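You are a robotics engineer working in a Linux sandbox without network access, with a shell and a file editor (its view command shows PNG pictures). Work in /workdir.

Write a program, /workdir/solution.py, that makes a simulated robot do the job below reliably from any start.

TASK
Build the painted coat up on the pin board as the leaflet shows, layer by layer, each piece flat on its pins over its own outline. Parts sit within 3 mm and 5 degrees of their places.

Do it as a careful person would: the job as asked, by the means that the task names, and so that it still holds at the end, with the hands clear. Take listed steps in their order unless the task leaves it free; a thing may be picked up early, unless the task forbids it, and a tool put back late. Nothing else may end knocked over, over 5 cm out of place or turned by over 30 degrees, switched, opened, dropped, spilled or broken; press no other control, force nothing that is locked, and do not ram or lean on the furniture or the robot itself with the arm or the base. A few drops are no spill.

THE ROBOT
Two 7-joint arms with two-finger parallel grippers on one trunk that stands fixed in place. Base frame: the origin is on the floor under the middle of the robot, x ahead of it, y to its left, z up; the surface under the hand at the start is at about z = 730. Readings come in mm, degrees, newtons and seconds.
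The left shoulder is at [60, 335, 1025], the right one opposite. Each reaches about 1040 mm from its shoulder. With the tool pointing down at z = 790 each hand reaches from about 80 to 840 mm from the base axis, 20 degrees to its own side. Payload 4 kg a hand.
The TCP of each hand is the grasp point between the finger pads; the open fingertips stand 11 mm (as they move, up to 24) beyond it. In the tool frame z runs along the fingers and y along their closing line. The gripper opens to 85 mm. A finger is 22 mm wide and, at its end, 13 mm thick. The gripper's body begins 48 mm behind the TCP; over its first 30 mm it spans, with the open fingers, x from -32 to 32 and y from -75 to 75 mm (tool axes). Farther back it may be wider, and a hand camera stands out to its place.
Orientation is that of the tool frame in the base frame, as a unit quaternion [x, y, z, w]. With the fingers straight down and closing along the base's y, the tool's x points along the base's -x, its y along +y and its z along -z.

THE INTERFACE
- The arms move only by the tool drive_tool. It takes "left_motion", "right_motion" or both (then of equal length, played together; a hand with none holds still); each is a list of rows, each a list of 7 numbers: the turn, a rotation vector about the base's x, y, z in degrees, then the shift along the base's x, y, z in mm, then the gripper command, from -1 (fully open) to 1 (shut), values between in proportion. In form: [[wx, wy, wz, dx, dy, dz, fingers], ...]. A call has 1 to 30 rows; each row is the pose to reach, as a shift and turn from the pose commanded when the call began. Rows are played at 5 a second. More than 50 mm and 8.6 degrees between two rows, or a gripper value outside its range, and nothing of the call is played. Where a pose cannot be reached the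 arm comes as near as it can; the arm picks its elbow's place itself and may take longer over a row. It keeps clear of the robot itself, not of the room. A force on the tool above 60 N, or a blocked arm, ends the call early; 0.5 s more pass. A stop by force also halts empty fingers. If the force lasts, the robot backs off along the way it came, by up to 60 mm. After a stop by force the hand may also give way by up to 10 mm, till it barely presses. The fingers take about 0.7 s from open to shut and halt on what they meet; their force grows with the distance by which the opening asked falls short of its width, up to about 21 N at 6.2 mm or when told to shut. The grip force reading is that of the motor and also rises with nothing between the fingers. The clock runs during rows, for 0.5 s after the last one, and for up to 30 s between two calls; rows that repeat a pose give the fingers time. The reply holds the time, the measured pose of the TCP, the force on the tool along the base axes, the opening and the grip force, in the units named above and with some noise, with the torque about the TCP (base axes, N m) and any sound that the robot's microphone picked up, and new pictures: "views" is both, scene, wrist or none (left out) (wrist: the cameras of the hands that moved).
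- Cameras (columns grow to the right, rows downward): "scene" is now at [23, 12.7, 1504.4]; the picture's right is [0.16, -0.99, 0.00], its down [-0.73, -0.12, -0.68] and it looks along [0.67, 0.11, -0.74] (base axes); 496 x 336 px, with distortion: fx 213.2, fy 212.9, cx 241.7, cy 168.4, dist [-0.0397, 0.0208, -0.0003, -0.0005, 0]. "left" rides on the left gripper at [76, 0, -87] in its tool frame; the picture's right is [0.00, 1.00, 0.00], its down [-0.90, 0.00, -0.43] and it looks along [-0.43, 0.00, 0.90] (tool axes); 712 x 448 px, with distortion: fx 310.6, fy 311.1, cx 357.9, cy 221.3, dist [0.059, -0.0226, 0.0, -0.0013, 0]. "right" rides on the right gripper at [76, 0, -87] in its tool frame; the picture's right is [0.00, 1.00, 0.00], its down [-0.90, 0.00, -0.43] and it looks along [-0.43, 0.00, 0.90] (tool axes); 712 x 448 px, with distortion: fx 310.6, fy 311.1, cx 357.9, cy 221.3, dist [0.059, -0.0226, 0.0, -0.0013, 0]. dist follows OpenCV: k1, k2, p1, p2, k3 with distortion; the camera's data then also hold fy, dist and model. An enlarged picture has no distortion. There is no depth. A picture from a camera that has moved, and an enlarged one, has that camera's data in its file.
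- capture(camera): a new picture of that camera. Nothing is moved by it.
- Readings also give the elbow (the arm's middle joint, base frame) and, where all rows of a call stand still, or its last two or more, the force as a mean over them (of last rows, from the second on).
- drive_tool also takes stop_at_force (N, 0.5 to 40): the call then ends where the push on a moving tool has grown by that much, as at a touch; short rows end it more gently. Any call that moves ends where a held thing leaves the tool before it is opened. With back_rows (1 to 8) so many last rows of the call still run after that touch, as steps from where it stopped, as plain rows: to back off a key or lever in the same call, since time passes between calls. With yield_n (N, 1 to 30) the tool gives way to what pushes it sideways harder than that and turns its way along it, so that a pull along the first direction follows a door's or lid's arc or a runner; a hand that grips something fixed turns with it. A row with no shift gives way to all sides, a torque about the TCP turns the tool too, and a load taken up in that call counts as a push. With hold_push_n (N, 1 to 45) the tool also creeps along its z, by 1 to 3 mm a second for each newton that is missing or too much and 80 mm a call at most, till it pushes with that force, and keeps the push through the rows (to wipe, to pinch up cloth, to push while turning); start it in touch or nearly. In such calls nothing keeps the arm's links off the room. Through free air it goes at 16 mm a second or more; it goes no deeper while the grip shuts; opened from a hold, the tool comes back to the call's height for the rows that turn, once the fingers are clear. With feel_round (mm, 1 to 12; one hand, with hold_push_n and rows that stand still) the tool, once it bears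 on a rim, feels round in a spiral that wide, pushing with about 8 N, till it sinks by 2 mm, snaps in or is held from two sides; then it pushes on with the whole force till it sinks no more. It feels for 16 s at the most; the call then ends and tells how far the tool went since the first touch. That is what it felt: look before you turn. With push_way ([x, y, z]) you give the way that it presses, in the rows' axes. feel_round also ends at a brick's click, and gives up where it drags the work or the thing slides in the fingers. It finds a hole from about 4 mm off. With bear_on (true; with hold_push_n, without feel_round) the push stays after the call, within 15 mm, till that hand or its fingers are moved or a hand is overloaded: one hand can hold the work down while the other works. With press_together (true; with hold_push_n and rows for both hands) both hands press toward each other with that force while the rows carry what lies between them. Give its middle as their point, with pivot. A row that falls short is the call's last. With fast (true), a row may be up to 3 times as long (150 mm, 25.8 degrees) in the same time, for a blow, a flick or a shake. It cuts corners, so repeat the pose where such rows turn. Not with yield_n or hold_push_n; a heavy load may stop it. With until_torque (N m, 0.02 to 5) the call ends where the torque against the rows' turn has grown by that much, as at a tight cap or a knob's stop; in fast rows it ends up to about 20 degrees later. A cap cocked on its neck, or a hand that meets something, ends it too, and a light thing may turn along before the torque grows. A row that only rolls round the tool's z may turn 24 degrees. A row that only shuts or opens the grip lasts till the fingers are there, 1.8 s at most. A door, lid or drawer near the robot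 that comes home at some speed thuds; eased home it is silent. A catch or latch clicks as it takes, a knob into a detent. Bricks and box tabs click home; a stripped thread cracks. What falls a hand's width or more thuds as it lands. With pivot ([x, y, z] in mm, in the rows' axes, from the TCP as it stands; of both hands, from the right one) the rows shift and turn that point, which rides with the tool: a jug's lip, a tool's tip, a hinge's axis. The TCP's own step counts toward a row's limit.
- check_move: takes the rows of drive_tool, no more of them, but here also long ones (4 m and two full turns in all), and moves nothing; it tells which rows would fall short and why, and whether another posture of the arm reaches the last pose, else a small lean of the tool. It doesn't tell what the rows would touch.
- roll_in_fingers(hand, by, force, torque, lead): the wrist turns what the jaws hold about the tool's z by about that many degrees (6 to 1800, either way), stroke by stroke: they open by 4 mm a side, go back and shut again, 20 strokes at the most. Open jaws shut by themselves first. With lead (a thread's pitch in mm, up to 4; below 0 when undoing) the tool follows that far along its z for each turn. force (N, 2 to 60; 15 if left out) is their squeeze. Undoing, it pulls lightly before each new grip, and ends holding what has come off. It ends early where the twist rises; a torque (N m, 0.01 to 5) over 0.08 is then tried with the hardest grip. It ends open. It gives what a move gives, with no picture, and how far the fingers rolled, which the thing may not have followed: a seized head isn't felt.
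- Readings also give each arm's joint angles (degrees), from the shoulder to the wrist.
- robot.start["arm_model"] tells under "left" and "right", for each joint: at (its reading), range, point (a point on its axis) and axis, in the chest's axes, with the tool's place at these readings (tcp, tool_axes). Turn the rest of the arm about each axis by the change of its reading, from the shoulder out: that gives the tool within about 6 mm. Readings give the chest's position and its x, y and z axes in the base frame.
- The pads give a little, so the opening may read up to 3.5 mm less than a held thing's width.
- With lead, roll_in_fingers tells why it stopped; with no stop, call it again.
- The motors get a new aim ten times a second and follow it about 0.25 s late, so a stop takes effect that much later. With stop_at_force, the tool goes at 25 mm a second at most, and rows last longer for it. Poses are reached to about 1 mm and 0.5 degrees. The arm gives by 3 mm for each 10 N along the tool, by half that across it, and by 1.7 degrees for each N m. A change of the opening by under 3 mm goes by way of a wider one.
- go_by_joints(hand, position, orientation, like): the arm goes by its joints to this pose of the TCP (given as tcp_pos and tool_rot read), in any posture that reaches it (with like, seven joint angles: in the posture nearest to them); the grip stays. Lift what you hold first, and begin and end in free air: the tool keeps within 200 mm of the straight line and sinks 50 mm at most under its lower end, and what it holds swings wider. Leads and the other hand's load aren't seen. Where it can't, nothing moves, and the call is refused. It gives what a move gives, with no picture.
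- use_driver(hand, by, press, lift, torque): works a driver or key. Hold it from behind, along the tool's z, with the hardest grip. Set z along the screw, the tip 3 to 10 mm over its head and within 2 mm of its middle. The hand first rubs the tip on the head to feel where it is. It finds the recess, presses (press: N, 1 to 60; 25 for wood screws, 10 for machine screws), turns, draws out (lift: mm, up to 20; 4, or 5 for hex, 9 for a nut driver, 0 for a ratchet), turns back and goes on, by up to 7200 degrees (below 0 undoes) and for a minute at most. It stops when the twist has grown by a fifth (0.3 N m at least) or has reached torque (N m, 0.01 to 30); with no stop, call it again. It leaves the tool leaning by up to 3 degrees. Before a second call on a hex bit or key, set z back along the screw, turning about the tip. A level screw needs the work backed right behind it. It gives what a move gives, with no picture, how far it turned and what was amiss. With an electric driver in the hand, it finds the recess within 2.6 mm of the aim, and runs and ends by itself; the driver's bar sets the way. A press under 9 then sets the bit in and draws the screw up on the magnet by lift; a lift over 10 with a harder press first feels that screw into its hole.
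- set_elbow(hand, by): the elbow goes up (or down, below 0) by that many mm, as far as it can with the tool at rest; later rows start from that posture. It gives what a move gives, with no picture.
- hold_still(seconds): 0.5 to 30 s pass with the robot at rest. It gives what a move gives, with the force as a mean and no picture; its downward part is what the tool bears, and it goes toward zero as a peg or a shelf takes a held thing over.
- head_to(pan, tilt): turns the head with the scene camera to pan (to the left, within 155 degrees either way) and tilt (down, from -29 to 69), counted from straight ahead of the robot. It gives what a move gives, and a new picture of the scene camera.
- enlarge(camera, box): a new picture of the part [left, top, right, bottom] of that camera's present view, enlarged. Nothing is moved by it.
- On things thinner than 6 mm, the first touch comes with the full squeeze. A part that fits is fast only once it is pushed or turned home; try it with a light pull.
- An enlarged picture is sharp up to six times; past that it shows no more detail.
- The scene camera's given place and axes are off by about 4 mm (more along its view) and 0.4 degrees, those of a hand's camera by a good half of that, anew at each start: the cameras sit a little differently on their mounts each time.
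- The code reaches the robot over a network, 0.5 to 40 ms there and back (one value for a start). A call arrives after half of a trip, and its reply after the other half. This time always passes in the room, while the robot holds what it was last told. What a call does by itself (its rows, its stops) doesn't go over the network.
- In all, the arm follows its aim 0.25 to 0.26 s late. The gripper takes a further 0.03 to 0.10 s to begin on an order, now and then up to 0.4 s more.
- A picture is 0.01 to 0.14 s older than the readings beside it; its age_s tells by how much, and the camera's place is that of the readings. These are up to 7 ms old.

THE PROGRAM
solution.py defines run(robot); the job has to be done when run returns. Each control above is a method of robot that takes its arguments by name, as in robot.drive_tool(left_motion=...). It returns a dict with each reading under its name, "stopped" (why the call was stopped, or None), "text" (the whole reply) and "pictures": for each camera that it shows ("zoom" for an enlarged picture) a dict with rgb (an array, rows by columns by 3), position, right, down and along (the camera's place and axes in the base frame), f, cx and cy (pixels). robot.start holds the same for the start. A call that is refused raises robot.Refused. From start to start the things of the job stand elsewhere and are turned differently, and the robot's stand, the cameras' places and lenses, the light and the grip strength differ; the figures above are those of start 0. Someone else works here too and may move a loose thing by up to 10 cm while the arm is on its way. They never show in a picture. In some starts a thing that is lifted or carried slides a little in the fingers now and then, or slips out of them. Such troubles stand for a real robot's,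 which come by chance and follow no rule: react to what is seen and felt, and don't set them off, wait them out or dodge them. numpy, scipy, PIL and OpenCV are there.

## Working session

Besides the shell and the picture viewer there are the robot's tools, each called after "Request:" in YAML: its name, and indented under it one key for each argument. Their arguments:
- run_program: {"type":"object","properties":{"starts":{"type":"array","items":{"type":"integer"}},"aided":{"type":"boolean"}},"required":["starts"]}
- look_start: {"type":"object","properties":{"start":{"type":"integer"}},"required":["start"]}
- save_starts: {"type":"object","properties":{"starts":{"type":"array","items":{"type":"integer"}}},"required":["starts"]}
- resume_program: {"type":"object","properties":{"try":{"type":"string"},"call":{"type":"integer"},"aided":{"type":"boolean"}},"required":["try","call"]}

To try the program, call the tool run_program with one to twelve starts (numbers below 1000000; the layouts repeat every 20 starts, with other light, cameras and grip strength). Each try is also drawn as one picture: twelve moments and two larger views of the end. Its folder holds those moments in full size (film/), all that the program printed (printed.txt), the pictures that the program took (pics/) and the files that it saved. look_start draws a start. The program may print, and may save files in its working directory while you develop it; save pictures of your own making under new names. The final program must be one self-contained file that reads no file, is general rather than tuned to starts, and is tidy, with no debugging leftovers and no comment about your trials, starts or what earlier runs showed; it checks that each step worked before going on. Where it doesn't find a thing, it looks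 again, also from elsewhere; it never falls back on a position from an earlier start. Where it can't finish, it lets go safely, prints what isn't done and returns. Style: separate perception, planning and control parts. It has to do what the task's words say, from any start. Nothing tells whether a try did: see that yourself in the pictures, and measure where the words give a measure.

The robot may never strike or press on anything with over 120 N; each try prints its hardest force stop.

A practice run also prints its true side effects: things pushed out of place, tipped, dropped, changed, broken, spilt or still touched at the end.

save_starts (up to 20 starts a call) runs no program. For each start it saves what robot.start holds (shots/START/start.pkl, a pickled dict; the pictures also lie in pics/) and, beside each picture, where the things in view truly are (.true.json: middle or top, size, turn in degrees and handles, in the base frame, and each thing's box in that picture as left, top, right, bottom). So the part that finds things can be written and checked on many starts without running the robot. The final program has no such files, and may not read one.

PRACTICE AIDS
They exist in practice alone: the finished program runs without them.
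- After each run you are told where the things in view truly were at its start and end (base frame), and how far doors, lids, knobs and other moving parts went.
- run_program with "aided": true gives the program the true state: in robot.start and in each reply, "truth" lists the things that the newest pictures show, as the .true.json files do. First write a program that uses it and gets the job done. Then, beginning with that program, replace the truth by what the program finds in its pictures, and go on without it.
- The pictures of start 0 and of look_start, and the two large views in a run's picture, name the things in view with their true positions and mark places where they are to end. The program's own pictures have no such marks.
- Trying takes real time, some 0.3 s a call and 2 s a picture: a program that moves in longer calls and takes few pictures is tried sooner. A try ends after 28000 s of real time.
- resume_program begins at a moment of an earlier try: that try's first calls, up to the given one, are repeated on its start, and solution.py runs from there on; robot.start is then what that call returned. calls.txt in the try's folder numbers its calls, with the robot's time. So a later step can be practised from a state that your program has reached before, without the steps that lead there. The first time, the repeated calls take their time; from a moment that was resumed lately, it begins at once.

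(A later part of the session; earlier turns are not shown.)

Request:
run_program:
  starts: [100,101,102,103,104,105,106,107,108,109]
  aided: false

```text
start 100: the program ran to its end; ended at 692 s after 403 calls; force stops 0; side effects: none; picture: runs/038_start100/film.png
truly, at the start (base frame, mm): left olive sleeve middle [457.0, 379.0, 742.0], turned -45.0 degrees; right olive sleeve middle [520.0, 257.0, 742.0], turned -90.0 degrees; olive underlayer middle [520.0, 171.0, 742.0], turned -90.0 degrees; chestnut checked skirt panel middle [525.0, -90.0, 742.0], turned -91.0 degrees; brown checked skirt panel middle [624.0, -335.0, 741.0], turned 160.0 degrees; chestnut bodice middle [435.0, -359.0, 734.0], turned 162.0 degrees; violet collar middle [383.0, 17.0, 742.0], turned 77.0 degrees; cream belt ties middle [647.0, -103.0, 742.0], turned -40.0 degrees; cream belt middle [693.0, -181.0, 742.0], turned -86.0 degrees; pin board middle [530.0, 30.0, 763.0], turned -90.0 degrees; coat work mat middle [540.0, 30.0, 734.0], turned -90.0 degrees; coat leaflet middle [834.0, 1.0, 863.0], turned -92.0 degrees
truly, at the end (base frame, mm): left olive sleeve middle [552.0, 73.0, 754.0], turned -90.0 degrees; right olive sleeve middle [552.0, -13.0, 754.0], turned -90.0 degrees; olive underlayer middle [534.0, 32.0, 763.0], turned -90.0 degrees; chestnut checked skirt panel middle [498.0, 55.0, 772.0], turned -90.0 degrees; brown checked skirt panel middle [497.0, 9.0, 772.0], turned -90.0 degrees; chestnut bodice middle [571.0, 32.0, 772.0], turned -90.0 degrees; violet collar middle [618.0, 23.0, 772.0], turned -90.0 degrees; cream belt ties middle [504.0, 44.0, 781.0], turned -91.0 degrees; cream belt middle [556.0, 31.0, 781.0],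 turned -90.0 degrees
left sleeve: it slipped out of the fingers
bodice: it slipped out of the fingers
brown skirt panel: it slipped out of the fingers
brown skirt panel: it slipped out of the fingers
belt: it met something above its pins
The coat is built.

start 101: the program ran to its end; ended at 598 s after 366 calls; force stops 0; side effects: none; picture: runs/038_start101/film.png
truly, at the start (base frame, mm): left olive sleeve middle [503.0, 370.0, 734.0], turned -93.0 degrees; right olive sleeve middle [400.0, 241.0, 742.0], turned -163.0 degrees; olive underlayer middle [470.0, 121.0, 742.0], turned -90.0 degrees; chestnut checked skirt panel middle [430.0, -155.0, 742.0], turned -90.0 degrees; brown checked skirt panel middle [412.0, -315.0, 742.0], turned -175.0 degrees; chestnut bodice middle [549.0, -170.0, 742.0], turned -94.0 degrees; violet collar middle [643.0, -343.0, 742.0], turned 77.0 degrees; cream belt ties middle [473.0, -405.0, 739.0], turned 9.0 degrees; cream belt middle [536.0, -343.0, 742.0], turned -36.0 degrees; pin board middle [480.0, -20.0, 763.0], turned -90.0 degrees; coat work mat middle [490.0, -20.0, 734.0], turned -90.0 degrees; coat leaflet middle [780.0, 22.0, 863.0], turned -88.0 degrees
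truly, at the end (base frame, mm): left olive sleeve middle [502.0, 23.0, 754.0], turned -90.0 degrees; right olive sleeve middle [501.0, -63.0, 754.0], turned -90.0 degrees; olive underlayer middle [483.0, -18.0, 763.0], turned -90.0 degrees; chestnut checked skirt panel middle [446.0, 5.0, 772.0], turned -90.0 degrees; brown checked skirt panel middle [446.0, -41.0, 772.0], turned -90.0 degrees; chestnut bodice middle [520.0, -18.0, 772.0], turned -90.0 degrees; violet collar middle [566.0, -27.0, 772.0], turned -90.0 degrees; cream belt ties middle [454.0, -7.0, 781.0], turned -90.0 degrees; cream belt middle [505.0, -19.0, 781.0], turned -90.0 degrees
The coat is built.

start 102: the program ran to its end; ended at 588 s after 326 calls; force stops 0; side effects: none; picture: runs/038_start102/film.png
truly, at the start (base frame, mm): left olive sleeve middle [413.0, 327.0, 742.0], turned -70.0 degrees; right olive sleeve middle [481.0, 470.0, 738.0], turned 67.0 degrees; olive underlayer middle [429.0, 218.0, 742.0], turned 81.0 degrees; chestnut checked skirt panel middle [484.0, -215.0, 742.0], turned -86.0 degrees; brown checked skirt panel middle [430.0, -132.0, 742.0], turned -90.0 degrees; chestnut bodice middle [624.0, -130.0, 742.0], turned -80.0 degrees; violet collar middle [342.0, -264.0, 742.0], turned 167.0 degrees; cream belt ties middle [425.0, -344.0, 734.0], turned -5.0 degrees; cream belt middle [508.0, -309.0, 734.0], turned -174.0 degrees; pin board middle [480.0, 80.0, 763.0], turned -90.0 degrees; coat work mat middle [490.0, 80.0, 734.0], turned -90.0 degrees
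truly, at the end (base frame, mm): left olive sleeve middle [502.0, 122.0, 754.0], turned -90.0 degrees; right olive sleeve middle [501.0, 36.0, 754.0], turned -90.0 degrees; olive underlayer middle [484.0, 82.0, 763.0], turned -90.0 degrees; chestnut checked skirt panel middle [447.0, 104.0, 772.0], turned -90.0 degrees; brown checked skirt panel middle [447.0, 59.0, 772.0], turned -90.0 degrees; chestnut bodice middle [521.0, 82.0, 772.0], turned -90.0 degrees; violet collar middle [567.0, 72.0, 772.0], turned -90.0 degrees; cream belt ties middle [454.0, 93.0, 781.0], turned -90.0 degrees; cream belt middle [506.0, 80.0, 781.0], turned -90.0 degrees
collar: it slipped out of the fingers
The coat is built.

start 103: the program ran to its end; ended at 523 s after 314 calls; force stops 0; side effects: none; picture: runs/038_start103/film.png
truly, at the start (base frame, mm): left olive sleeve middle [549.0, 335.0, 742.0], turned 35.0 degrees; right olive sleeve middle [570.0, 207.0, 742.0], turned -90.0 degrees; olive underlayer middle [639.0, 136.0, 742.0], turned 89.0 degrees; chestnut checked skirt panel middle [530.0, -155.0, 742.0], turned -90.0 degrees; brown checked skirt panel middle [461.0, -336.0, 742.0], turned -14.0 degrees; chestnut bodice middle [689.0, -349.0, 742.0], turned 162.0 degrees; violet collar middle [703.0, -265.0, 742.0], turned -19.0 degrees; cream belt ties middle [557.0, -391.0, 740.0], turned 14.0 degrees; cream belt middle [739.0, -141.0, 742.0], turned 102.0 degrees; pin board middle [580.0, -20.0, 763.0], turned -90.0 degrees; coat work mat middle [590.0, -20.0, 734.0], turned -90.0 degrees
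truly, at the end (base frame, mm): left olive sleeve middle [601.0, 23.0, 754.0], turned -90.0 degrees; right olive sleeve middle [601.0, -63.0, 754.0], turned -90.0 degrees; olive underlayer middle [583.0, -18.0, 763.0], turned -90.0 degrees; chestnut checked skirt panel middle [547.0, 4.0, 772.0], turned -90.0 degrees; brown checked skirt panel middle [547.0, -41.0, 772.0], turned -90.0 degrees; chestnut bodice middle [621.0, -18.0, 772.0], turned -90.0 degrees; violet collar middle [667.0, -27.0, 772.0], turned -90.0 degrees; cream belt ties middle [554.0, -7.0, 781.0], turned -90.0 degrees; cream belt middle [605.0, -19.0, 781.0], turned -90.0 degrees
The coat is built.

start 104: the program ran to its end; ended at 520 s after 312 calls; force stops 0; side effects: none; picture: runs/038_start104/film.png
truly, at the start (base frame, mm): left olive sleeve middle [431.0, 219.0, 742.0], turned 39.0 degrees; right olive sleeve middle [420.0, 107.0, 742.0], turned -90.0 degrees; olive underlayer middle [420.0, 21.0, 742.0], turned -90.0 degrees; chestnut checked skirt panel middle [380.0, -255.0, 742.0], turned -90.0 degrees; brown checked skirt panel middle [380.0, -332.0, 742.0], turned -90.0 degrees; chestnut bodice middle [472.0, -499.0, 739.0], turned 93.0 degrees; violet collar middle [436.0, -416.0, 742.0], turned -171.0 degrees; cream belt ties middle [544.0, -266.0, 742.0], turned 146.0 degrees; cream belt middle [597.0, -406.0, 742.0], turned 121.0 degrees; pin board middle [430.0, -120.0, 763.0], turned -90.0 degrees; coat work mat middle [440.0, -120.0, 734.0], turned -90.0 degrees; coat leaflet middle [760.0, -129.0, 863.0], turned -92.0 degrees
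truly, at the end (base frame, mm): left olive sleeve middle [451.0, -77.0, 754.0], turned -90.0 degrees; right olive sleeve middle [451.0, -163.0, 754.0], turned -90.0 degrees; olive underlayer middle [434.0, -118.0, 763.0], turned -90.0 degrees; chestnut checked skirt panel middle [397.0, -95.0, 772.0], turned -90.0 degrees; brown checked skirt panel middle [397.0, -141.0, 772.0], turned -90.0 degrees; chestnut bodice middle [471.0, -118.0, 772.0], turned -90.0 degrees; violet collar middle [518.0, -128.0, 772.0], turned -90.0 degrees; cream belt ties middle [404.0, -107.0, 781.0], turned -90.0 degrees; cream belt middle [456.0, -119.0, 781.0], turned -90.0 degrees; pan tray leaflet middle [806.0, 590.0, 1123.0], turned 90.0 degrees
The coat is built.

start 105: the program ran to its end; ended at 634 s after 380 calls; force stops 0; side effects: none; picture: runs/038_start105/film.png
truly, at the start (base frame, mm): left olive sleeve middle [367.0, 399.0, 741.0], turned 23.0 degrees; right olive sleeve middle [523.0, 285.0, 742.0], turned 56.0 degrees; olive underlayer middle [420.0, 171.0, 742.0], turned -90.0 degrees; chestnut checked skirt panel middle [401.0, -86.0, 742.0], turned -91.0 degrees; brown checked skirt panel middle [291.0, -326.0, 742.0], turned -174.0 degrees; chestnut bodice middle [525.0, -230.0, 742.0], turned -90.0 degrees; violet collar middle [471.0, -216.0, 742.0], turned -103.0 degrees; cream belt ties middle [436.0, -301.0, 742.0], turned 80.0 degrees; cream belt middle [616.0, -266.0, 741.0], turned -41.0 degrees; pin board middle [430.0, 30.0, 763.0], turned -90.0 degrees; coat work mat middle [440.0, 30.0, 734.0], turned -90.0 degrees; coat leaflet middle [759.0, 71.0, 863.0], turned -88.0 degrees
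truly, at the end (base frame, mm): left olive sleeve middle [452.0, 73.0, 754.0], turned -90.0 degrees; right olive sleeve middle [451.0, -14.0, 754.0], turned -90.0 degrees; olive underlayer middle [434.0, 32.0, 763.0], turned -90.0 degrees; chestnut checked skirt panel middle [397.0, 54.0, 772.0], turned -90.0 degrees; brown checked skirt panel middle [397.0, 9.0, 772.0], turned -90.0 degrees; chestnut bodice middle [471.0, 31.0, 772.0], turned -90.0 degrees; violet collar middle [517.0, 23.0, 772.0], turned -90.0 degrees; cream belt ties middle [403.0, 43.0, 781.0], turned -90.0 degrees; cream belt middle [456.0, 31.0, 781.0], turned -90.0 degrees
bodice: it slipped out of the fingers
belt: it met something above its pins
The coat is built.

start 106: the program ran to its end; ended at 559 s after 322 calls; force stops 0; side effects: none; picture: runs/038_start106/film.png
truly, at the start (base frame, mm): left olive sleeve middle [392.0, 426.0, 742.0], turned 144.0 degrees; right olive sleeve middle [537.0, 342.0, 742.0], turned -104.0 degrees; olive underlayer middle [507.0, 231.0, 742.0], turned 94.0 degrees; chestnut checked skirt panel middle [380.0, -55.0, 742.0], turned -90.0 degrees; brown checked skirt panel middle [380.0, -132.0, 742.0], turned -90.0 degrees; chestnut bodice middle [609.0, -203.0, 742.0], turned 7.0 degrees; violet collar middle [544.0, -264.0, 742.0], turned 31.0 degrees; cream belt ties middle [437.0, -261.0, 742.0], turned -113.0 degrees; cream belt middle [576.0, 1.0, 742.0], turned 119.0 degrees; pin board middle [430.0, 80.0, 763.0], turned -90.0 degrees; coat work mat middle [440.0, 80.0, 734.0], turned -90.0 degrees; coat leaflet middle [763.0, 68.0, 863.0], turned -81.0 degrees
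truly, at the end (base frame, mm): left olive sleeve middle [452.0, 122.0, 754.0], turned -90.0 degrees; right olive sleeve middle [451.0, 36.0, 754.0], turned -90.0 degrees; olive underlayer middle [434.0, 82.0, 763.0], turned -90.0 degrees; chestnut checked skirt panel middle [397.0, 104.0, 772.0], turned -90.0 degrees; brown checked skirt panel middle [397.0, 58.0, 772.0], turned -90.0 degrees; chestnut bodice middle [471.0, 81.0, 772.0], turned -90.0 degrees; violet collar middle [518.0, 72.0, 772.0], turned -90.0 degrees; cream belt ties middle [404.0, 92.0, 781.0], turned -91.0 degrees; cream belt middle [456.0, 80.0, 781.0], turned -90.0 degrees
belt ties: it slipped out of the fingers
The coat is built.

start 107: the program ran to its end; ended at 596 s after 368 calls; force stops 0; side effects: none; picture: runs/038_start107/film.png
truly, at the start (base frame, mm): left olive sleeve middle [455.0, 336.0, 742.0], turned -32.0 degrees; right olive sleeve middle [430.0, 204.0, 742.0], turned 94.0 degrees; olive underlayer middle [470.0, 121.0, 742.0], turned -90.0 degrees; chestnut checked skirt panel middle [461.0, -213.0, 742.0], turned 103.0 degrees; brown checked skirt panel middle [442.0, -292.0, 742.0], turned 93.0 degrees; chestnut bodice middle [670.0, -287.0, 741.0], turned -151.0 degrees; violet collar middle [330.0, -71.0, 742.0], turned -61.0 degrees; cream belt ties middle [516.0, -435.0, 734.0], turned 116.0 degrees; cream belt middle [337.0, -303.0, 742.0], turned -68.0 degrees; pin board middle [480.0, -20.0, 763.0], turned -90.0 degrees; coat work mat middle [490.0, -20.0, 734.0], turned -90.0 degrees; coat leaflet middle [789.0, 17.0, 863.0], turned -88.0 degrees
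truly, at the end (base frame, mm): left olive sleeve middle [502.0, 23.0, 754.0], turned -90.0 degrees; right olive sleeve middle [501.0, -64.0, 754.0], turned -90.0 degrees; olive underlayer middle [484.0, -18.0, 763.0], turned -90.0 degrees; chestnut checked skirt panel middle [447.0, 4.0, 772.0], turned -90.0 degrees; brown checked skirt panel middle [446.0, -41.0, 772.0], turned -90.0 degrees; chestnut bodice middle [521.0, -19.0, 772.0], turned -90.0 degrees; violet collar middle [568.0, -28.0, 772.0], turned -90.0 degrees; cream belt ties middle [454.0, -8.0, 781.0], turned -90.0 degrees; cream belt middle [506.0, -20.0, 781.0], turned -90.0 degrees
underlayer: a finger met something beside it
The coat is built.

start 108: the program ran to its end; ended at 548 s after 315 calls; force stops 0; side effects: none; picture: runs/038_start108/film.png
truly, at the start (base frame, mm): left olive sleeve middle [415.0, 232.0, 742.0], turned 11.0 degrees; right olive sleeve middle [420.0, 107.0, 742.0], turned -90.0 degrees; olive underlayer middle [420.0, 21.0, 742.0], turned -90.0 degrees; chestnut checked skirt panel middle [469.0, -295.0, 742.0], turned -120.0 degrees; brown checked skirt panel middle [563.0, -416.0, 742.0], turned 68.0 degrees; chestnut bodice middle [579.0, -197.0, 742.0], turned -90.0 degrees; violet collar middle [373.0, -346.0, 742.0], turned -106.0 degrees; cream belt ties middle [362.0, -477.0, 741.0], turned -41.0 degrees; cream belt middle [329.0, -254.0, 742.0], turned -68.0 degrees; pin board middle [430.0, -120.0, 763.0], turned -90.0 degrees; coat work mat middle [440.0, -120.0, 734.0], turned -90.0 degrees
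truly, at the end (base frame, mm): left olive sleeve middle [452.0, -78.0, 754.0], turned -90.0 degrees; right olive sleeve middle [452.0, -164.0, 754.0], turned -90.0 degrees; olive underlayer middle [434.0, -118.0, 763.0], turned -90.0 degrees; chestnut checked skirt panel middle [397.0, -95.0, 772.0], turned -90.0 degrees; brown checked skirt panel middle [397.0, -141.0, 772.0], turned -90.0 degrees; chestnut bodice middle [471.0, -118.0, 772.0], turned -90.0 degrees; violet collar middle [518.0, -127.0, 772.0], turned -90.0 degrees; cream belt ties middle [404.0, -107.0, 781.0], turned -90.0 degrees; cream belt middle [456.0, -119.0, 781.0], turned -90.0 degrees; pan tray leaflet middle [806.0, 590.0, 1123.0], turned 90.0 degrees
chestnut skirt panel: a finger met something beside it
The coat is built.

start 109: the program ran to its end; ended at 550 s after 330 calls; force stops 0; side effects: none; picture: runs/038_start109/film.png
truly, at the start (base frame, mm): left olive sleeve middle [331.0, 454.0, 740.0], turned -54.0 degrees; right olive sleeve middle [370.0, 307.0, 742.0], turned -90.0 degrees; olive underlayer middle [370.0, 221.0, 742.0], turned -90.0 degrees; chestnut checked skirt panel middle [330.0, -55.0, 742.0], turned -90.0 degrees; brown checked skirt panel middle [330.0, -132.0, 742.0], turned -90.0 degrees; chestnut bodice middle [545.0, -182.0, 742.0], turned 16.0 degrees; violet collar middle [504.0, -87.0, 742.0], turned -114.0 degrees; cream belt ties middle [461.0, -324.0, 734.0], turned -155.0 degrees; cream belt middle [353.0, -264.0, 742.0], turned -35.0 degrees; pin board middle [380.0, 80.0, 763.0], turned -90.0 degrees; coat work mat middle [390.0, 80.0, 734.0], turned -90.0 degrees; coat leaflet middle [709.0, 164.0, 863.0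], turned -98.0 degrees
truly, at the end (base frame, mm): left olive sleeve middle [402.0, 123.0, 754.0], turned -90.0 degrees; right olive sleeve middle [401.0, 36.0, 754.0], turned -90.0 degrees; olive underlayer middle [384.0, 82.0, 763.0], turned -90.0 degrees; chestnut checked skirt panel middle [347.0, 104.0, 772.0], turned -90.0 degrees; brown checked skirt panel middle [347.0, 59.0, 772.0], turned -90.0 degrees; chestnut bodice middle [421.0, 82.0, 772.0], turned -90.0 degrees; violet collar middle [467.0, 72.0, 772.0], turned -90.0 degrees; cream belt ties middle [354.0, 93.0, 781.0], turned -90.0 degrees; cream belt middle [406.0, 80.0, 781.0], turned -90.0 degrees
collar: the fingers missed it
The coat is built.
```

```bash
cd /workdir; md5sum solution.py bak/038_final.py; wc -l solution.py; ls runs | tail -15; cat runs/038_start100/printed.txt; cat runs/038_start105/printed.txt
```

```text
b24b90a01c2e3a73039e3a04bd4ea193  solution.py
b24b90a01c2e3a73039e3a04bd4ea193  bak/038_final.py
2194 solution.py
037_start77
037_start79
037_start80
037_start85
037_start89
038_start100
038_start101
038_start102
038_start103
038_start104
038_start105
038_start106
038_start107
038_start108
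038_start109
left sleeve: it slipped out of the fingers
bodice: it slipped out of the fingers
brown skirt panel: it slipped out of the fingers
brown skirt panel: it slipped out of the fingers
belt: it met something above its pins
The coat is built.
bodice: it slipped out of the fingers
belt: it met something above its pins
The coat is built.
```

```bash
cd /workdir; cat src/1_head.py src/3_plan.py
```

```text
"""Builds the painted coat on the pin board, layer by layer.

Sections: the kit, geometry, perception, planning, control. Lengths are in mm
and angles in degrees; a pose is a 4 x 4 matrix.
"""
from collections import defaultdict, namedtuple
from contextlib import suppress
from functools import cached_property, lru_cache, partial
from itertools import cycle
from operator import attrgetter

import cv2
import numpy as np
from numpy.linalg import inv, norm
from scipy.linalg import block_diag
from scipy.ndimage import gaussian_filter, label
from scipy.spatial.transform import Rotation

# ----------------------------------------------------------------------------
# The kit, as the leaflet and the print on the board show it.
# Board frame: origin in the middle of the top face, y toward the collar.
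# ----------------------------------------------------------------------------

TABLE_HEIGHT = 730.0
MAT_SIZE = (700.0, 340.0, 8.0)
BOARD_SIZE = (155.8, 209.9, 12.0)
BOARD_MIDDLE = (0.25, 0.1)
BOARD_HEIGHT = TABLE_HEIGHT + MAT_SIZE[2] + BOARD_SIZE[2]
LEAFLET_SIZE, LEAFLET_LEAN = (420.0, 297.0), 27.0
THICKNESS, HOLE_RADIUS, PIN_RADIUS = 9.0, 2.35, 2.0
PIN_TIP = 2.0  # how far a pin stands out of the last piece on it
TALLEST = 50.0  # a piece that stands higher on its edge topples

# The workplace in the frame of the mat: the table top, and the shelf and walls beside it.
TABLE = np.array([(-440, -205), (905, -205), (905, 490), (-440, 490)])
WALLS = np.array([(-1500, 170), (-425, 170), (-425, 470), (885, 470), (885, -1000),
                  (1500, -1000), (1500, 1000), (-1500, 1000)])

# x, y and height of each pin.
PINS = np.array([
    (1.29, 90.82, 29), (14.21, 90.83, 29), (-53.28, 57.07, 11), (47.96, 55.91, 11),
    (-53.33, -19.41, 11), (54.71, -16.09, 11), (-13.93, 45.81, 29), (17.01, 44.14, 29),
    (-13.95, 25.0, 38), (13.64, 24.99, 38), (-18.46, 8.69, 38), (-5.5, 8.67, 38),
    (-26.27, -80.24, 29), (19.81, -75.73, 29)])

# Name, layer, paint, pins and outline of each piece, in the order of building.
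KIT = [
    ("left sleeve", 1, "green", (2, 4), [
        (-31.87, 88.64), (-44.30, 85.23), (-56.70, 75.11), (-64.05, 60.46), (-63.49, 38.05),
        (-58.01, 19.96), (-66.35, -1.37), (-66.96, -28.37), (-54.57, -41.93), (-37.77, -45.34),
        (-21.79, -40.82), (-23.79, 20.85), (-19.39, 43.79), (-18.32, 84.09)]),
    ("right sleeve", 1, "green", (3, 5), [
        (34.50, 84.09), (20.84, 80.66), (23.33, 37.54), (20.76, -38.54), (36.59, -41.99),
        (53.55, -40.84), (67.08, -27.35), (66.62, 2.70), (57.06, 28.89), (59.24, 43.52),
        (54.84, 64.80), (45.76, 78.43)]),
    ("underlayer", 2, "green", (0, 1, 6, 7, 8, 9, 10, 11, 12, 13), [
        (-4.79, 97.67), (-6.33, 88.77), (-25.60, 87.44), (-25.88, 71.46), (-20.94, 43.73),
        (-23.28, 22.10), (-29.30, -12.74), (-34.67, -88.24), (-33.44, -90.13), (29.98, -90.23),
        (31.30, -88.11), (26.64, -13.25), (20.89, 20.11), (22.72, 43.99), (27.20, 65.62),
        (28.37, 82.91), (20.65, 86.38), (19.95, 97.59)]),
    ("bodice", 3, "red", (6, 7), [
        (-16.14, 63.12), (-27.60, 57.97), (-47.11, 36.82), (-32.44, 18.23), (-24.40, 33.41),
        (23.30, 33.43), (24.94, 36.49), (32.90, 21.12), (44.69, 31.18), (33.47, 51.24),
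        (24.39, 60.36), (15.69, 57.67), (6.42, 50.26), (-6.09, 61.51)]),
    ("collar", 3, "violet", (0, 1), [
        (-6.02, 98.64), (-6.09, 84.10), (7.48, 76.17), (22.14, 85.21), (21.01, 98.65)]),
    ("chestnut skirt panel", 3, "red", (8, 10, 11, 12), [
        (-22.51, 31.39), (-23.64, 20.14), (-29.94, 8.42), (-37.21, -12.01), (-42.48, -33.67),
        (-45.69, -63.85), (-48.29, -98.29), (-16.10, -97.69), (-11.92, -72.00), (-3.61, -28.65),
        (0.30, 5.62), (-0.32, 31.33)]),
    ("brown skirt panel", 3, "red", (9, 13), [
        (1.49, 31.22), (3.55, -23.01), (6.54, -97.04), (40.87, -98.09), (38.16, -58.60),
        (31.84, -7.23), (26.36, 8.11), (21.13, 19.18), (21.56, 31.24)]),
    ("belt", 4, "cream", (8, 9), [
        (-23.54, 31.76), (-23.51, 18.20), (0.00, 17.66), (23.21, 18.21), (22.64, 32.35),
        (-0.93, 30.68)]),
    ("belt ties", 4, "cream", (10, 11), [
        (-24.04, 15.56), (-26.18, -68.47), (-17.67, -65.57), (-14.99, 1.86), (-7.93, 1.85),
        (-7.55, -47.68), (0.46, -43.69), (0.69, 15.45)]),
]

# Colours as (log R/G, log B/G, log G), counted from the colour of the mat.
COLOURS = {
    "green": [(-0.08, -0.40, -0.20), (-0.12, -0.21, -0.20), (-0.09, -0.10, -0.10)],
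    "red": [(0.53, -0.25, -0.50), (0.35, -0.15, -0.62), (0.24, -0.08, -0.30)],
    "violet": [(0.20, 0.21, -0.40), (0.19, 0.08, -0.95)],
    "cream": [(0.09, -0.29, 0.25), (0.04, -0.21, 0.40), (-0.03, -0.14, 0.50)],
    "wood": [(0.16, -0.31, 0.20), (0.18, -0.34, -0.10)], "shaded wood": [(0.20, -0.35, -0.70)],
    "mat": [(0.0, 0.0, 0.0)], "table": [(0.04, -0.08, 0.20)],
    "shadow": [(0.02, -0.04, -0.70)], "white": [(0.01, -0.03, 0.47)],
}
COLOUR_SPREAD = np.float32([0.05, 0.06, 0.25])

# Weights on log R, G, B that are higher on a surface than on what lies around it.
CONTRASTS = {
    "green": [(-2.0, 3.0, -1.0)], "red": [(2.0, -3.0, 1.0)], "violet": [(0.5, -2.5, 2.0)],
    "cream": [(-0.7, 2.1, -0.7), (-3.0, 5.0, -2.0)], "white": [(0.0, 0.0, 1.0)],
    "mat": [(-3.0, 0.0, 3.0)], "light": [(0.15, 0.15, 0.15)],
}

# Weights on log R, G, B that tell bare wood from cream paint, and what they give for each.
HUE, WOOD_HUE, CREAM_HUE = (1.0, -1.43, 0.43), 0.03, -0.025


# ----------------------------------------------------------------------------
# Geometry
# ----------------------------------------------------------------------------

CIRCLE = np.array([(np.cos(k * np.pi / 6), np.sin(k * np.pi / 6)) for k in range(12)])


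def shift(x=0.0, y=0.0, z=0.0):
    pose = np.eye(4)
    pose[:3, 3] = x, y, z
    return pose


def turn(x=0.0, y=0.0, z=0.0):
    """The pose that turns by this rotation vector."""
    pose = np.eye(4)
    pose[:3, :3] = cv2.Rodrigues(np.radians([x, y, z]))[0]
    return pose


def frame(x_axis, y_axis, z_axis, origin):
    pose = shift(*origin)
    pose[:3, :3] = Rotation.from_matrix(np.array([x_axis, y_axis, z_axis]).T).as_matrix()
    return pose


def at(pose, origin):
    """The same orientation at another place."""
    return shift(*(np.asarray(origin) - pose[:3, 3])) @ pose


def apply(pose, points):
    return np.asarray(points) @ pose[:3, :3].T + pose[:3, 3]


def rotation_vector(pose):
    return Rotation.from_matrix(pose[:3, :3]).as_rotvec(degrees=True)


def difference(pose, start):
    """Shift and turn, about the parent's axes, that lead from start to pose."""
    return np.r_[pose[:3, 3] - start[:3, 3], rotation_vector(pose @ inv(start))]


def nudged(pose, step):
    return at(turn(*step[3:]) @ pose, pose[:3, 3] + step[:3])


def gap(pose, other):
    """How far two poses are apart, a degree counting as about a millimetre."""
    step = difference(pose, other)
    return norm(step[:3]) + 50.0 * np.radians(norm(step[3:]))


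def unit(vectors):
    return vectors / norm(vectors, axis=-1, keepdims=True)


def wrap(angle):
    return (angle + 180.0) % 360.0 - 180.0


def heading(pose):
    return np.degrees(np.arctan2(pose[1, 0] - pose[0, 1], pose[0, 0] + pose[1, 1]))


def tilt(pose):
    return np.degrees(np.arccos(np.clip(pose[2, 2], -1.0, 1.0)))


def levelled(pose):
    return at(turn(z=heading(pose)), pose[:3, 3])


def raised(points, z=0.0):
    """Points of a plane as points in space."""
    points = np.asarray(points, float)
    return np.concatenate([points, np.full(points.shape[:-1] + (1,), z)], axis=-1)


def rectangle(width, height):
    return np.array([(-1, -1), (1, -1), (1, 1), (-1, 1)]) * [width / 2, height / 2]


def grid(*axes):
    return np.stack(np.meshgrid(*axes, indexing="ij"), axis=-1).reshape(-1, len(axes))


def sides(polygon):
    """Start, direction, outward normal and length of each side."""
    for start, end in zip(polygon, np.roll(polygon, -1, axis=0)):
        length = norm(end - start)
        along = (end - start) / length
        yield start, along, np.array([along[1], -along[0]]), length


def rim(polygon, spacing, trim=0.0):
    """Points along a polygon's sides, with their outward normals."""
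    points, normals = [], []
    for start, along, normal, length in sides(polygon):
        if length > 2.5 * trim:
            steps = np.linspace(trim, length - trim, max(2, int(length / spacing) + 1))
            points.append(start + steps[:, None] * along)
            normals.append(np.tile(normal, (len(steps), 1)))
    return np.concatenate(points), np.concatenate(normals)


def depth_inside(polygon, points):
    """How far each point lies inside a polygon (below 0: outside)."""
    contour = np.asarray(polygon, np.float32)
    return np.array([cv2.pointPolygonTest(contour, (float(p[0]), float(p[1])), True)
                     for p in points])


def fill(image, polygon, value):
    cv2.fillPoly(image, [np.round(np.clip(polygon, -1e4, 1e4) * 16).astype(np.int32)],
                 value, shift=4)


def box(xs, ys, zs):
    return grid(*[np.array(ends, float) for ends in (xs, ys, zs)])


def fingertip(opening):
    """How far the fingertips stand beyond the TCP."""
    return np.sqrt(57.15 ** 2 - (opening / 2 - 5.5) ** 2) - 32.9


def hand_blocks(opening):
    """The hand as boxes in the tool frame: fingers, their links, then the rest."""
    tip, half = fingertip(opening), opening / 2
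    paired = [((-11, 11), (half, half + 13.5), (tip - 37, tip)),
              ((-15, 15), (half, half + 32), (tip - 56, tip - 37)),
              ((-20, 20), (half, 75), (-85, -33))]
    blocks = [box(xs, side * np.array(ys), zs) for xs, ys, zs in paired for side in (1, -1)]
    return blocks + [box((-20, 20), (-half - 1, half + 1), (-80, -46)),
                     box((-62, 100), (-25, 25), (-125, -78)),
                     box((-50, 50), (-50, 50), (-300, -85))]


class Edges:
    """Edge points of a flat face; the contrast falls along their normals.

    An outline is a list of such edges. Where a wall under the face looks like
    the face, its foot is the edge on the side toward the camera.
    """

    def __init__(self, contrast, rims, wall=0.0):
        self.contrast, self.wall = contrast, wall
        self.points, self.normals = (raised(np.concatenate(part)) for part in zip(*rims))

    def seen_from(self, eye):
        """The points, their normals and the directions of the edge."""
        facing = ((eye - self.points) * self.normals).sum(axis=1) > 0
        points = self.points - np.outer(facing, (0.0, 0.0, self.wall))
        return points, self.normals, np.cross((0.0, 0.0, 1.0), self.normals)


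class Holes(Edges):
    """The rims of the holes through a slab, on the side that is seen."""

    def __init__(self, holes):
        super().__init__("light", [(hole + HOLE_RADIUS * CIRCLE, -CIRCLE) for hole in holes])

    def seen_from(self, eye):
        facing = unit(eye)[2]
        points, normals, along = (part[:None if abs(facing) > 0.3 else 1]
                                  for part in super().seen_from(eye))
        return points - (0.0, 0.0, THICKNESS * (facing < 0)), normals, along


class Silhouette:
    """The edges at which a slab ends against whatever lies behind it."""

    contrast = "body"

    def __init__(self, polygon):
        hull = cv2.convexHull(np.float32(polygon))[:, 0]
        points, normals = rim(polygon, 1.5, trim=1.0)
        outer = depth_inside(hull, points) < 2.0
        points, normals = raised(points[outer]), raised(normals[outer])
        up = np.tile((0.0, 0.0, 1.0), (len(points), 1))
        walls = raised([normal for _, _, normal, _ in sides(hull)])
        parts = [(points, normals, up), (points - THICKNESS * up, normals, -up)]
        parts += [(raised(hull, -depth), walls, np.roll(walls, 1, axis=0))
                  for depth in np.arange(1.5, THICKNESS, 1.5)]
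        self.points, *self.faces = map(np.concatenate, zip(*parts))

    def seen_from(self, eye):
        """The points between a seen face and a hidden one, with their normals and directions."""
        one, other = ((face * (eye - self.points)).sum(axis=1) for face in self.faces)
        normals = abs(other[:, None]) * self.faces[0] + abs(one[:, None]) * self.faces[1]
        edge = one * other < 0
        return self.points[edge], unit(normals[edge]), unit(np.cross(*self.faces)[edge])


class Face:
    """A side of a piece that can lie uppermost; its frame lies in the middle of it.

    body is the pose of the painted side in that frame.
    """

    def __init__(self, piece, polygon, body, thickness=THICKNESS):
        self.piece, self.polygon, self.body, self.thickness = piece, polygon, body, thickness
        self.radius = norm(polygon, axis=1).max()
        self.corners = apply(body, np.r_[raised(piece.polygon), raised(piece.polygon, -THICKNESS)])
        cells = grid(*[np.arange(-self.radius, self.radius, 3.0)] * 2)
        self.inside = cells[depth_inside(polygon, cells) > 1.0]
        self.underside = raised(np.r_[self.inside, rim(polygon, 3.0)[0]], -thickness)


class Piece(Face):
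    """A piece of the coat, as its painted face."""

    def __init__(self, name, layer, paint, pins, outline):
        moments = cv2.moments(np.array(outline, np.float32))
        middle = np.array([moments["m10"], moments["m01"]]) / moments["m00"]
        super().__init__(self, np.array(outline) - middle, np.eye(4))
        self.name, self.paint, self.place = name, paint, shift(*middle, layer * THICKNESS)
        self.holes = PINS[list(pins), :2] - middle
        self.entries = PINS[list(pins), 2] - (layer - 1) * THICKNESS  # pin tips over its place
        self.edge = rim(self.polygon, np.clip(self.radius / 35, 0.8, 2.0), trim=1.0)
        self.outline = [Edges(paint, [self.edge]), Holes(self.holes)]
        self.silhouette = [Silhouette(self.polygon), Holes(self.holes)]
        back = Face(self, self.polygon[::-1] * (-1, 1), shift(z=-THICKNESS) @ turn(y=180.0))
        self.faces = [self, back, *map(self.stand, footings(self.polygon))]

    def stand(self, down):
        """The top of the box around the piece as it stands on the side with this normal."""
        body = inv(frame((down[1], -down[0], 0.0), (0.0, 0.0, 1.0), (*-down, 0.0), np.zeros(3)))
        corners = apply(body, self.corners)
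        high, size = corners.max(axis=0), np.ptp(corners, axis=0)
        body = shift(*size * (0.5, 0.5, 0.0) - high) @ body
        return Face(self, rectangle(*size[:2]), body, size[2])


def footings(polygon):
    """The normals of the sides on which a piece may stand."""
    found, hull = [], cv2.approxPolyDP(cv2.convexHull(np.float32(polygon)), 0.8, True)[:, 0]
    for start, along, normal, length in sides(hull):
        stable = 3.0 < -start @ along < length - 3.0 and np.ptp(polygon @ normal) < TALLEST
        if stable and all(normal @ other < 0.95 for other in found):
            found.append(normal)
    return found


def distance(face, pose, other):
    """How far a piece's corners are apart in two poses."""
< truncated lines 353-591 >
...t) * (0.5 + k * np.pi / 4 / count) for k in (-1, 1)]
        if within_row(*[tool_in(side, part) for part in middle]):
            shares = 0.5 - 0.5 * np.cos(np.linspace(0.0, np.pi, count + 1))
            tools = [tool_in(side, start + share * (end - start)) for share in shares]
            if all(map(within_row, tools[1:], tools)):
                break
    return tools[1:]


def plan_route(scene, side, start, goal, load=()):
    """Tool poses from a stance to a pose; they swing round the shoulder, clear of what is tall."""
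    end = stance(side, goal)
    direct = sweep(side, start, end)
    if scene.leaflet is None:
        return direct
    points, uprights = np.concatenate([hand_points(85), *load]), scene.uprights()
    wanted = min(25.0, *[0.8 * room(points, tool, uprights) for tool in (direct[0], goal)])
    tools = direct
    for limit in max(start[0], end[0]) - np.array([50.0, 100.0, 200.0]):
        if min(room(points, tool, uprights) for tool in tools) >= wanted:
            break
        inner = [np.r_[min(part[0], max(limit, 300.0)), part[1:]] for part in (start, end)]
        stops = [start, *inner, end]
        tools = [tool for pair in zip(stops, stops[1:]) for tool in sweep(side, *pair)]
    return [lifted(scene, tool, load) for tool in tools]


def viewpoint(side, target, distance, twist, lean, sight=None):
    """The tool pose whose camera faces a point, the tool leaning out from the shoulder.

    The line of sight, unless given, passes a little above the middle of the picture.
    """
    bearing = stance(side, shift(*target) @ DOWN)[1]
    camera = turn(z=bearing) @ turn(y=-lean) @ turn(z=twist) @ DOWN @ CAMERA_MOUNT
    sight = camera[:3, :3] @ (0.0, -0.17, 0.985) if sight is None else sight
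    return at(camera, target - distance * sight) @ inv(CAMERA_MOUNT)


def plan_look(scene, side, target, twist, sight=None):
    """A comfortable pose, of about this twist, for a wide look at a point; or None."""
    obstacles, options = scene.obstacles(), []
    for spin, lean in grid(np.arange(30.0, 331.0, 30.0), np.arange(-36.0, 37.0, 12.0)):
        tool = lifted(scene, viewpoint(side, target, 250.0, spin, lean, sight))
        right, down, ahead = apply(inv(tool @ CAMERA_MOUNT), target)
        if abs(right) < 0.5 * ahead and -0.55 * ahead < down < 0.05 * ahead:
            options.append((strain(side, tool) + abs(lean) / 12 + abs(spin - twist) / 60, tool))
    for cost, tool in sorted(options, key=lambda option: option[0]):
        if cost < np.inf and room(hand_points(85), tool, obstacles) > 30.0:
            return tool
    return None


@lru_cache(maxsize=None)
def pinches(face):
    """The places at which two flat pads hold a piece without turning it."""
    points, best = rim(face.polygon, 0.5)[0], {}
    for angle in np.arange(0.0, 180.0, 1.5):
        along, across = (points @ turn(z=angle)[:2, :2]).T
        for middle in np.arange(along.min() + 4.0, along.max() - 4.0, 2.0):
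            under, near = (abs(along - middle) < PAD_WIDTH / 2 + extra for extra in (0.0, 1.5))
            low, high = across[under].min(), across[under].max()
            if high - low > 72.0 or np.ptp(across[near]) > high - low + 1.0:
                continue
            upper, lower = along[under & (across > high - 0.5)], along[under & (across < low + 0.5)]
            base = min(upper.max() - lower.min(), lower.max() - upper.min())
            pose = turn(z=angle) @ shift(middle, (low + high) / 2)
            cost = (PAD_WIDTH - base) / 6 + (norm(pose[:2, 3]) / 35) ** 2
            key = angle // 9, middle // 6
            if base > 8.0 and (key not in best or cost < best[key].cost):
                best[key] = Pinch(pose, high - low, cost)
    return list(best.values())


def pinch_tool(pinch, flip, pitch, depth):
    """The tool pose whose pads reach so far down a piece's walls."""
    lean = turn(z=flip) @ turn(y=pitch) @ DOWN
    pad = apply(lean, grid(np.linspace(-PAD_WIDTH / 2, PAD_WIDTH / 2, 12), [0.0],
                           fingertip(pinch.width - 2.0) - np.arange(14.0)))
    low = pad[:, 2].min()
    return pinch.pose @ shift(-pad[pad[:, 2] < low + depth, 0].mean(), 0.0, -depth - low) @ lean


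@lru_cache(maxsize=None)
def holds(face):
    """All ways to hold a piece, the firmest first; one that must be turned is held aslant."""
    ways = []
    for pinch in pinches(face):
        by_faces = abs(pinch.pose[:3, 1] @ face.body[:3, 2]) > 0.3
        upright = face is face.piece or by_faces
        leans = np.array((0.0, 12.0, 25.0) if upright else (25.0, 35.0, 45.0, 52.0))
        pitches = np.union1d(leans, -leans)
        deepest = min(face.thickness - 2.0, 10.0 if by_faces else FAR)
        for flip, pitch, spare in grid((0.0, 180.0), pitches, (0.0, 1.5, 3.0)):
            cost = pinch.cost + spare + abs(pitch) / 8 * upright + 4.0 * by_faces
            ways.append((cost, pinch, flip, pitch, deepest - spare * (1 + by_faces)))
    return sorted(ways, key=lambda way: way[0])


def is_open(pinch, poses, obstacles):
    """Whether the places of the fingers at a pinch are free, for a piece in these poses."""
    across = np.outer((1, -1), pinch.width / 2 + np.array([3.0, 9.0, 15.0])).ravel()
    spots = apply(pinch.pose, grid([0.0], across, [-1.0]))
    return all(room(spots, pose, obstacles) > 0.0 for pose in poses)


def column_strain(side, tool):
    return max(strain(side, tool), strain(side, shift(z=60.0) @ tool))


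def plan_grasp(scene, face, sides, goal=None, failed=()):
    """The best grasp of a loose piece, to set it down at a goal or else anywhere; or None."""
    obstacles, best = scene.obstacles(but=face), Grasp(None, None, 0.0, 0.0, np.inf)
    poses = [pose for pose in (scene.loose[face], goal) if pose is not None]
    blocked = {id(pinch) for pinch in pinches(face) if not is_open(pinch, poses, obstacles)}
    for firmness, pinch, *way in holds(face):
        if firmness >= best.cost:
            break
        if id(pinch) in blocked:
            continue
        tool = pinch_tool(pinch, *way)
        ends = [pose @ tool for pose in poses]
        effort, side = min((sum(column_strain(side, end) for end in ends), side) for side in sides)
        cost = firmness + effort + 2.0 * sum(gap(tool, other) < 12.0 for other in failed)
        cost += 3.0 * (goal is not None and pinch.width < NARROW)
        if cost < best.cost:
            cost += (letting_go(face, pinch.width, inv(tool)).cost if goal is None
                     else crowding(hand_room(ends[1], pinch.width, RELEASE_PLAY, obstacles)))
        for play in (5.0, 3.5, 2.0):
            if cost + crowding(play) < best.cost:
                total = cost + crowding(min(play, hand_room(ends[0], pinch.width, play, obstacles)))
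                if total < best.cost:
                    best = Grasp(side, tool, pinch.width, play, total)
    return best if best.side else None


def crowding(space):
    return max(6.0 / space - 1.5, 0.0) if space > 0.9 else np.inf


def handier_side(source, goal):
    """The arm that is better placed to carry something from one point to another."""
    def effort(side):
        spans = [np.hypot(*(point - SHOULDERS[side])[:2]) for point in (source, goal)]
        return sum(((span - 480.0) / 100.0) ** 4 for span in spans)
    return min(SHOULDERS, key=effort)


def neighbours(scene, face):
    """The loose pieces that lie within a finger's reach of one."""
    return [other for other, pose in scene.loose.items() if other is not face
            and SOLIDS[face].room(apply(inv(scene.loose[face]) @ pose, other.underside)) < 25.0]


def ousts(scene, face, other):
    """Whether a piece has been seen in the very room where another is believed to lie."""
    top = apply(inv(scene.loose[face]) @ scene.loose[other], raised(other.inside))
    return np.any((depth_inside(face.polygon, top) > 3.0) & (top[:, 2] > -face.thickness / 2))


def plan_escape(scene, face):
    """The least level shift that brings a piece out from under the overhangs of the coat."""
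    roofs = [(SOLIDS[one], scene.place(one) @ shift(z=1.0 - THICKNESS)) for one in scene.built]
    points = raised(rim(face.polygon, 2.0)[0])
    steps = [shift(*length * way) for length in np.arange(0.0, 13.0, 2.0) for way in CIRCLE]
    return next((step for step in steps if room(points, step @ scene.loose[face], roofs) > 2.5),
                steps[0])


def letting_go(face, width, pose):
    """The gentlest way to let a held piece go over a level floor so that its paint comes up.

    It is let go flat, or aslant so that it falls flat; failing that it is stood on edge.
    Gives the tool's pose over the floor's origin and the ground that the piece needs.
    """
    paint = (DOWN @ pose @ face.body)[:3, 2]
    axis = np.cross(paint, (0.0, 0.0, 1.0))
    slope = np.degrees(np.arctan2(norm(axis), paint[2]))
    axis /= max(norm(axis), 1e-9)
    hand = np.concatenate(hand_blocks(width) + hand_blocks(width + 2 * WIDE_PLAY))
    best = Release(np.inf, None, None)
    for slant in SLANTS[SLANTS <= slope]:
        lean = slope - slant
        tool = turn(*lean * axis) @ DOWN
        corners = apply(tool @ pose, face.corners)
        foot = corners[corners[:, 2].argmin()]
        floor = min(foot[2], apply(tool, hand)[:, 2].min() - 1.0 - lean / 30)
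        if slant == 90:
            sound = np.ptp(corners[:, 2]) < TALLEST
        else:
            sound = slant == 0 or (corners.mean(axis=0) - foot) @ (axis[1], -axis[0], 0.0) > 2.0
        cost = (foot[2] - floor) / 3 + lean / 30 + slant / 45 + 3.0 * (slant == 90)
        if sound and cost < best.cost and lean < 85.0:
            fallen = foot + apply(turn(*slant * axis), corners - foot)
            origin = np.r_[fallen.mean(axis=0)[:2], floor]
            best = Release(cost, shift(*-origin) @ tool, np.r_[corners, fallen] - origin)
    return best


def plan_rest(scene, side, load):
    """A free spot of the mat for a held piece, and the tool's poses at and after letting go."""
    _, tool, ground = letting_go(load.face, load.width, load.pose)
    if tool is None:
        return None
    ground = raised(rim(cv2.convexHull(np.float32(ground[:, :2]))[:, 0], 5.0)[0])
    tools = [tool, tool @ shift(z=-load.face.radius - 20.0)]
    obstacles, options = scene.obstacles()[2:], []
    for x, y, spin in grid(np.arange(-300.0, 301.0, 25.0), np.arange(-125.0, 126.0, 25.0),
                           np.arange(0.0, 360.0, 30.0)):
        spot = scene.mat @ shift(x, y) @ turn(z=spin)
        if (abs(apply(inv(scene.mat) @ spot, ground)[:, :2]) < MAT[2]).all():
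            offset = difference(spot @ tool @ load.pose, scene.board)
            effort = sum(strain(side, spot @ part) for part in tools)
            failures = sum(gap(spot @ tool, goal) < 120.0 for goal in load.tried)
            cost = effort + norm(offset[:2]) / 100 + abs(offset[5]) / 90 + 4.0 * failures
            options.append((cost, spot))
    best_cost, best = np.inf, None
    for cost, spot in sorted(options, key=lambda option: option[0]):
        if cost >= best_cost:
            break
        cost += crowding(room(ground, spot, obstacles) / 6)
        if cost < best_cost:
            cost += crowding(min(hand_room(spot @ part, load.width, WIDE_PLAY, obstacles) / 3
                                 for part in tools))
        if cost < best_cost:
            best_cost, best = cost, (spot, *[spot @ part for part in tools])
    return best


def plan_probes(piece, entry):
    """Ever wider moves of a piece that rests on pin tips, in short runs.

    A piece that is on higher pins already swings about those; else it spirals.
    """
    threaded, waiting = piece.holes[piece.entries > entry], piece.holes[piece.entries == entry]
    phases = np.radians(np.arange(45.0, 1801.0, 45.0))
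    reach = np.linspace(0.8, 2.8, len(phases))
    xs, ys = reach * np.cos(phases), reach * np.sin(phases)
    if len(threaded):
        pivot = threaded.mean(axis=0)
        swings = np.degrees(1.3 * ys / norm(waiting - pivot, axis=1).max())
        moves = [shift(*pivot + 0.3 * x * CIRCLE[k // 8 * 3 % 12]) @ turn(z=swing) @ shift(*-pivot)
                 for k, (x, swing) in enumerate(zip(xs, swings))]
    else:
        moves = [shift(x, y) for x, y in zip(xs, ys)]
    return [moves[k:k + 4] for k in range(0, len(moves), 4)]


def plan_push(scene, face, poses, middle):
    """How shut fingers can bear on a piece, near a point of it, in all these poses; or None."""
    obstacles, spots = scene.obstacles(but=face), face.underside[:, :2]
    for spot in spots[np.argsort(norm(spots - middle, axis=1))][:400:2]:
        for spin in (0.0, 90.0, 180.0, 270.0):
            tool = shift(*spot, fingertip(0.0)) @ turn(z=spin) @ DOWN
            tools = [levelled(pose) @ tool for pose in poses]
            effort, side = min((column_strain(side, tools[0]), side) for side in SHOULDERS)
            if effort < 2.0 and all(room(hand_points(0), each, obstacles) > 2.0 for each in tools):
                return Push(side, tools)
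    return None


def plan_drag(scene, face):
    """How to slide a hemmed-in piece to where it has more room; or None."""
    pose, obstacles = scene.loose[face], scene.obstacles(but=face)
    points, normals = rim(face.polygon, 3.0, trim=1.5)
    walls, feet = raised(points - 2.0 * normals, -1.0), raised(4.0 * CIRCLE, -face.thickness - 2.0)
    before, options = room(walls, pose, obstacles), []
    for angle in np.arange(0.0, 360.0, 15.0):
        step, path = turn(z=angle)[:3, 0] * 3.0, [pose]
        while len(path) < 25:
            path = [*path, shift(*step) @ path[-1]]
            space = room(walls, path[-1], obstacles)
            if space < min(0.6 * before, 1.2) or not scene.on_table(path[-1]):
                break
            if space > before + 5.0:
                falls = any(room(foot[None], path[-1], obstacles) > 0.0 for foot in feet[::3])
                options.append((len(path) / 4 - min(space, 22.0) + 12.0 * falls, path))
    paths = [path for _, path in sorted(options, key=lambda option: option[0])[:20:4]]
    return next(filter(None, (plan_push(scene, face, path, (0.0, 0.0)) for path in paths)), None)


def hole_error(piece, offset):
    """How far the holes of a piece are off their pins, given its offset from its place."""
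    return norm(apply(offset, raised(piece.holes, -THICKNESS))[:, :2] - piece.holes, axis=1).max()


def hole_heights(piece, offset):
    return apply(offset, raised(piece.holes))[:, 2]


def next_entry(piece, offset):
    """The height of the highest pin tips that a piece has yet to pass, or 0."""
    return piece.entries[hole_heights(piece, offset) > piece.entries - 3.0].max(initial=0.0)


def is_threaded(piece, offset):
    return hole_error(piece, offset) < 2.5 and not next_entry(piece, offset)


def is_home(piece, offset, slack=SEATED):
    """Whether a piece is on its pins, with no corner higher than slack over its place."""
    return is_threaded(piece, offset) and apply(offset, raised(piece.polygon))[:, 2].max() < slack
```

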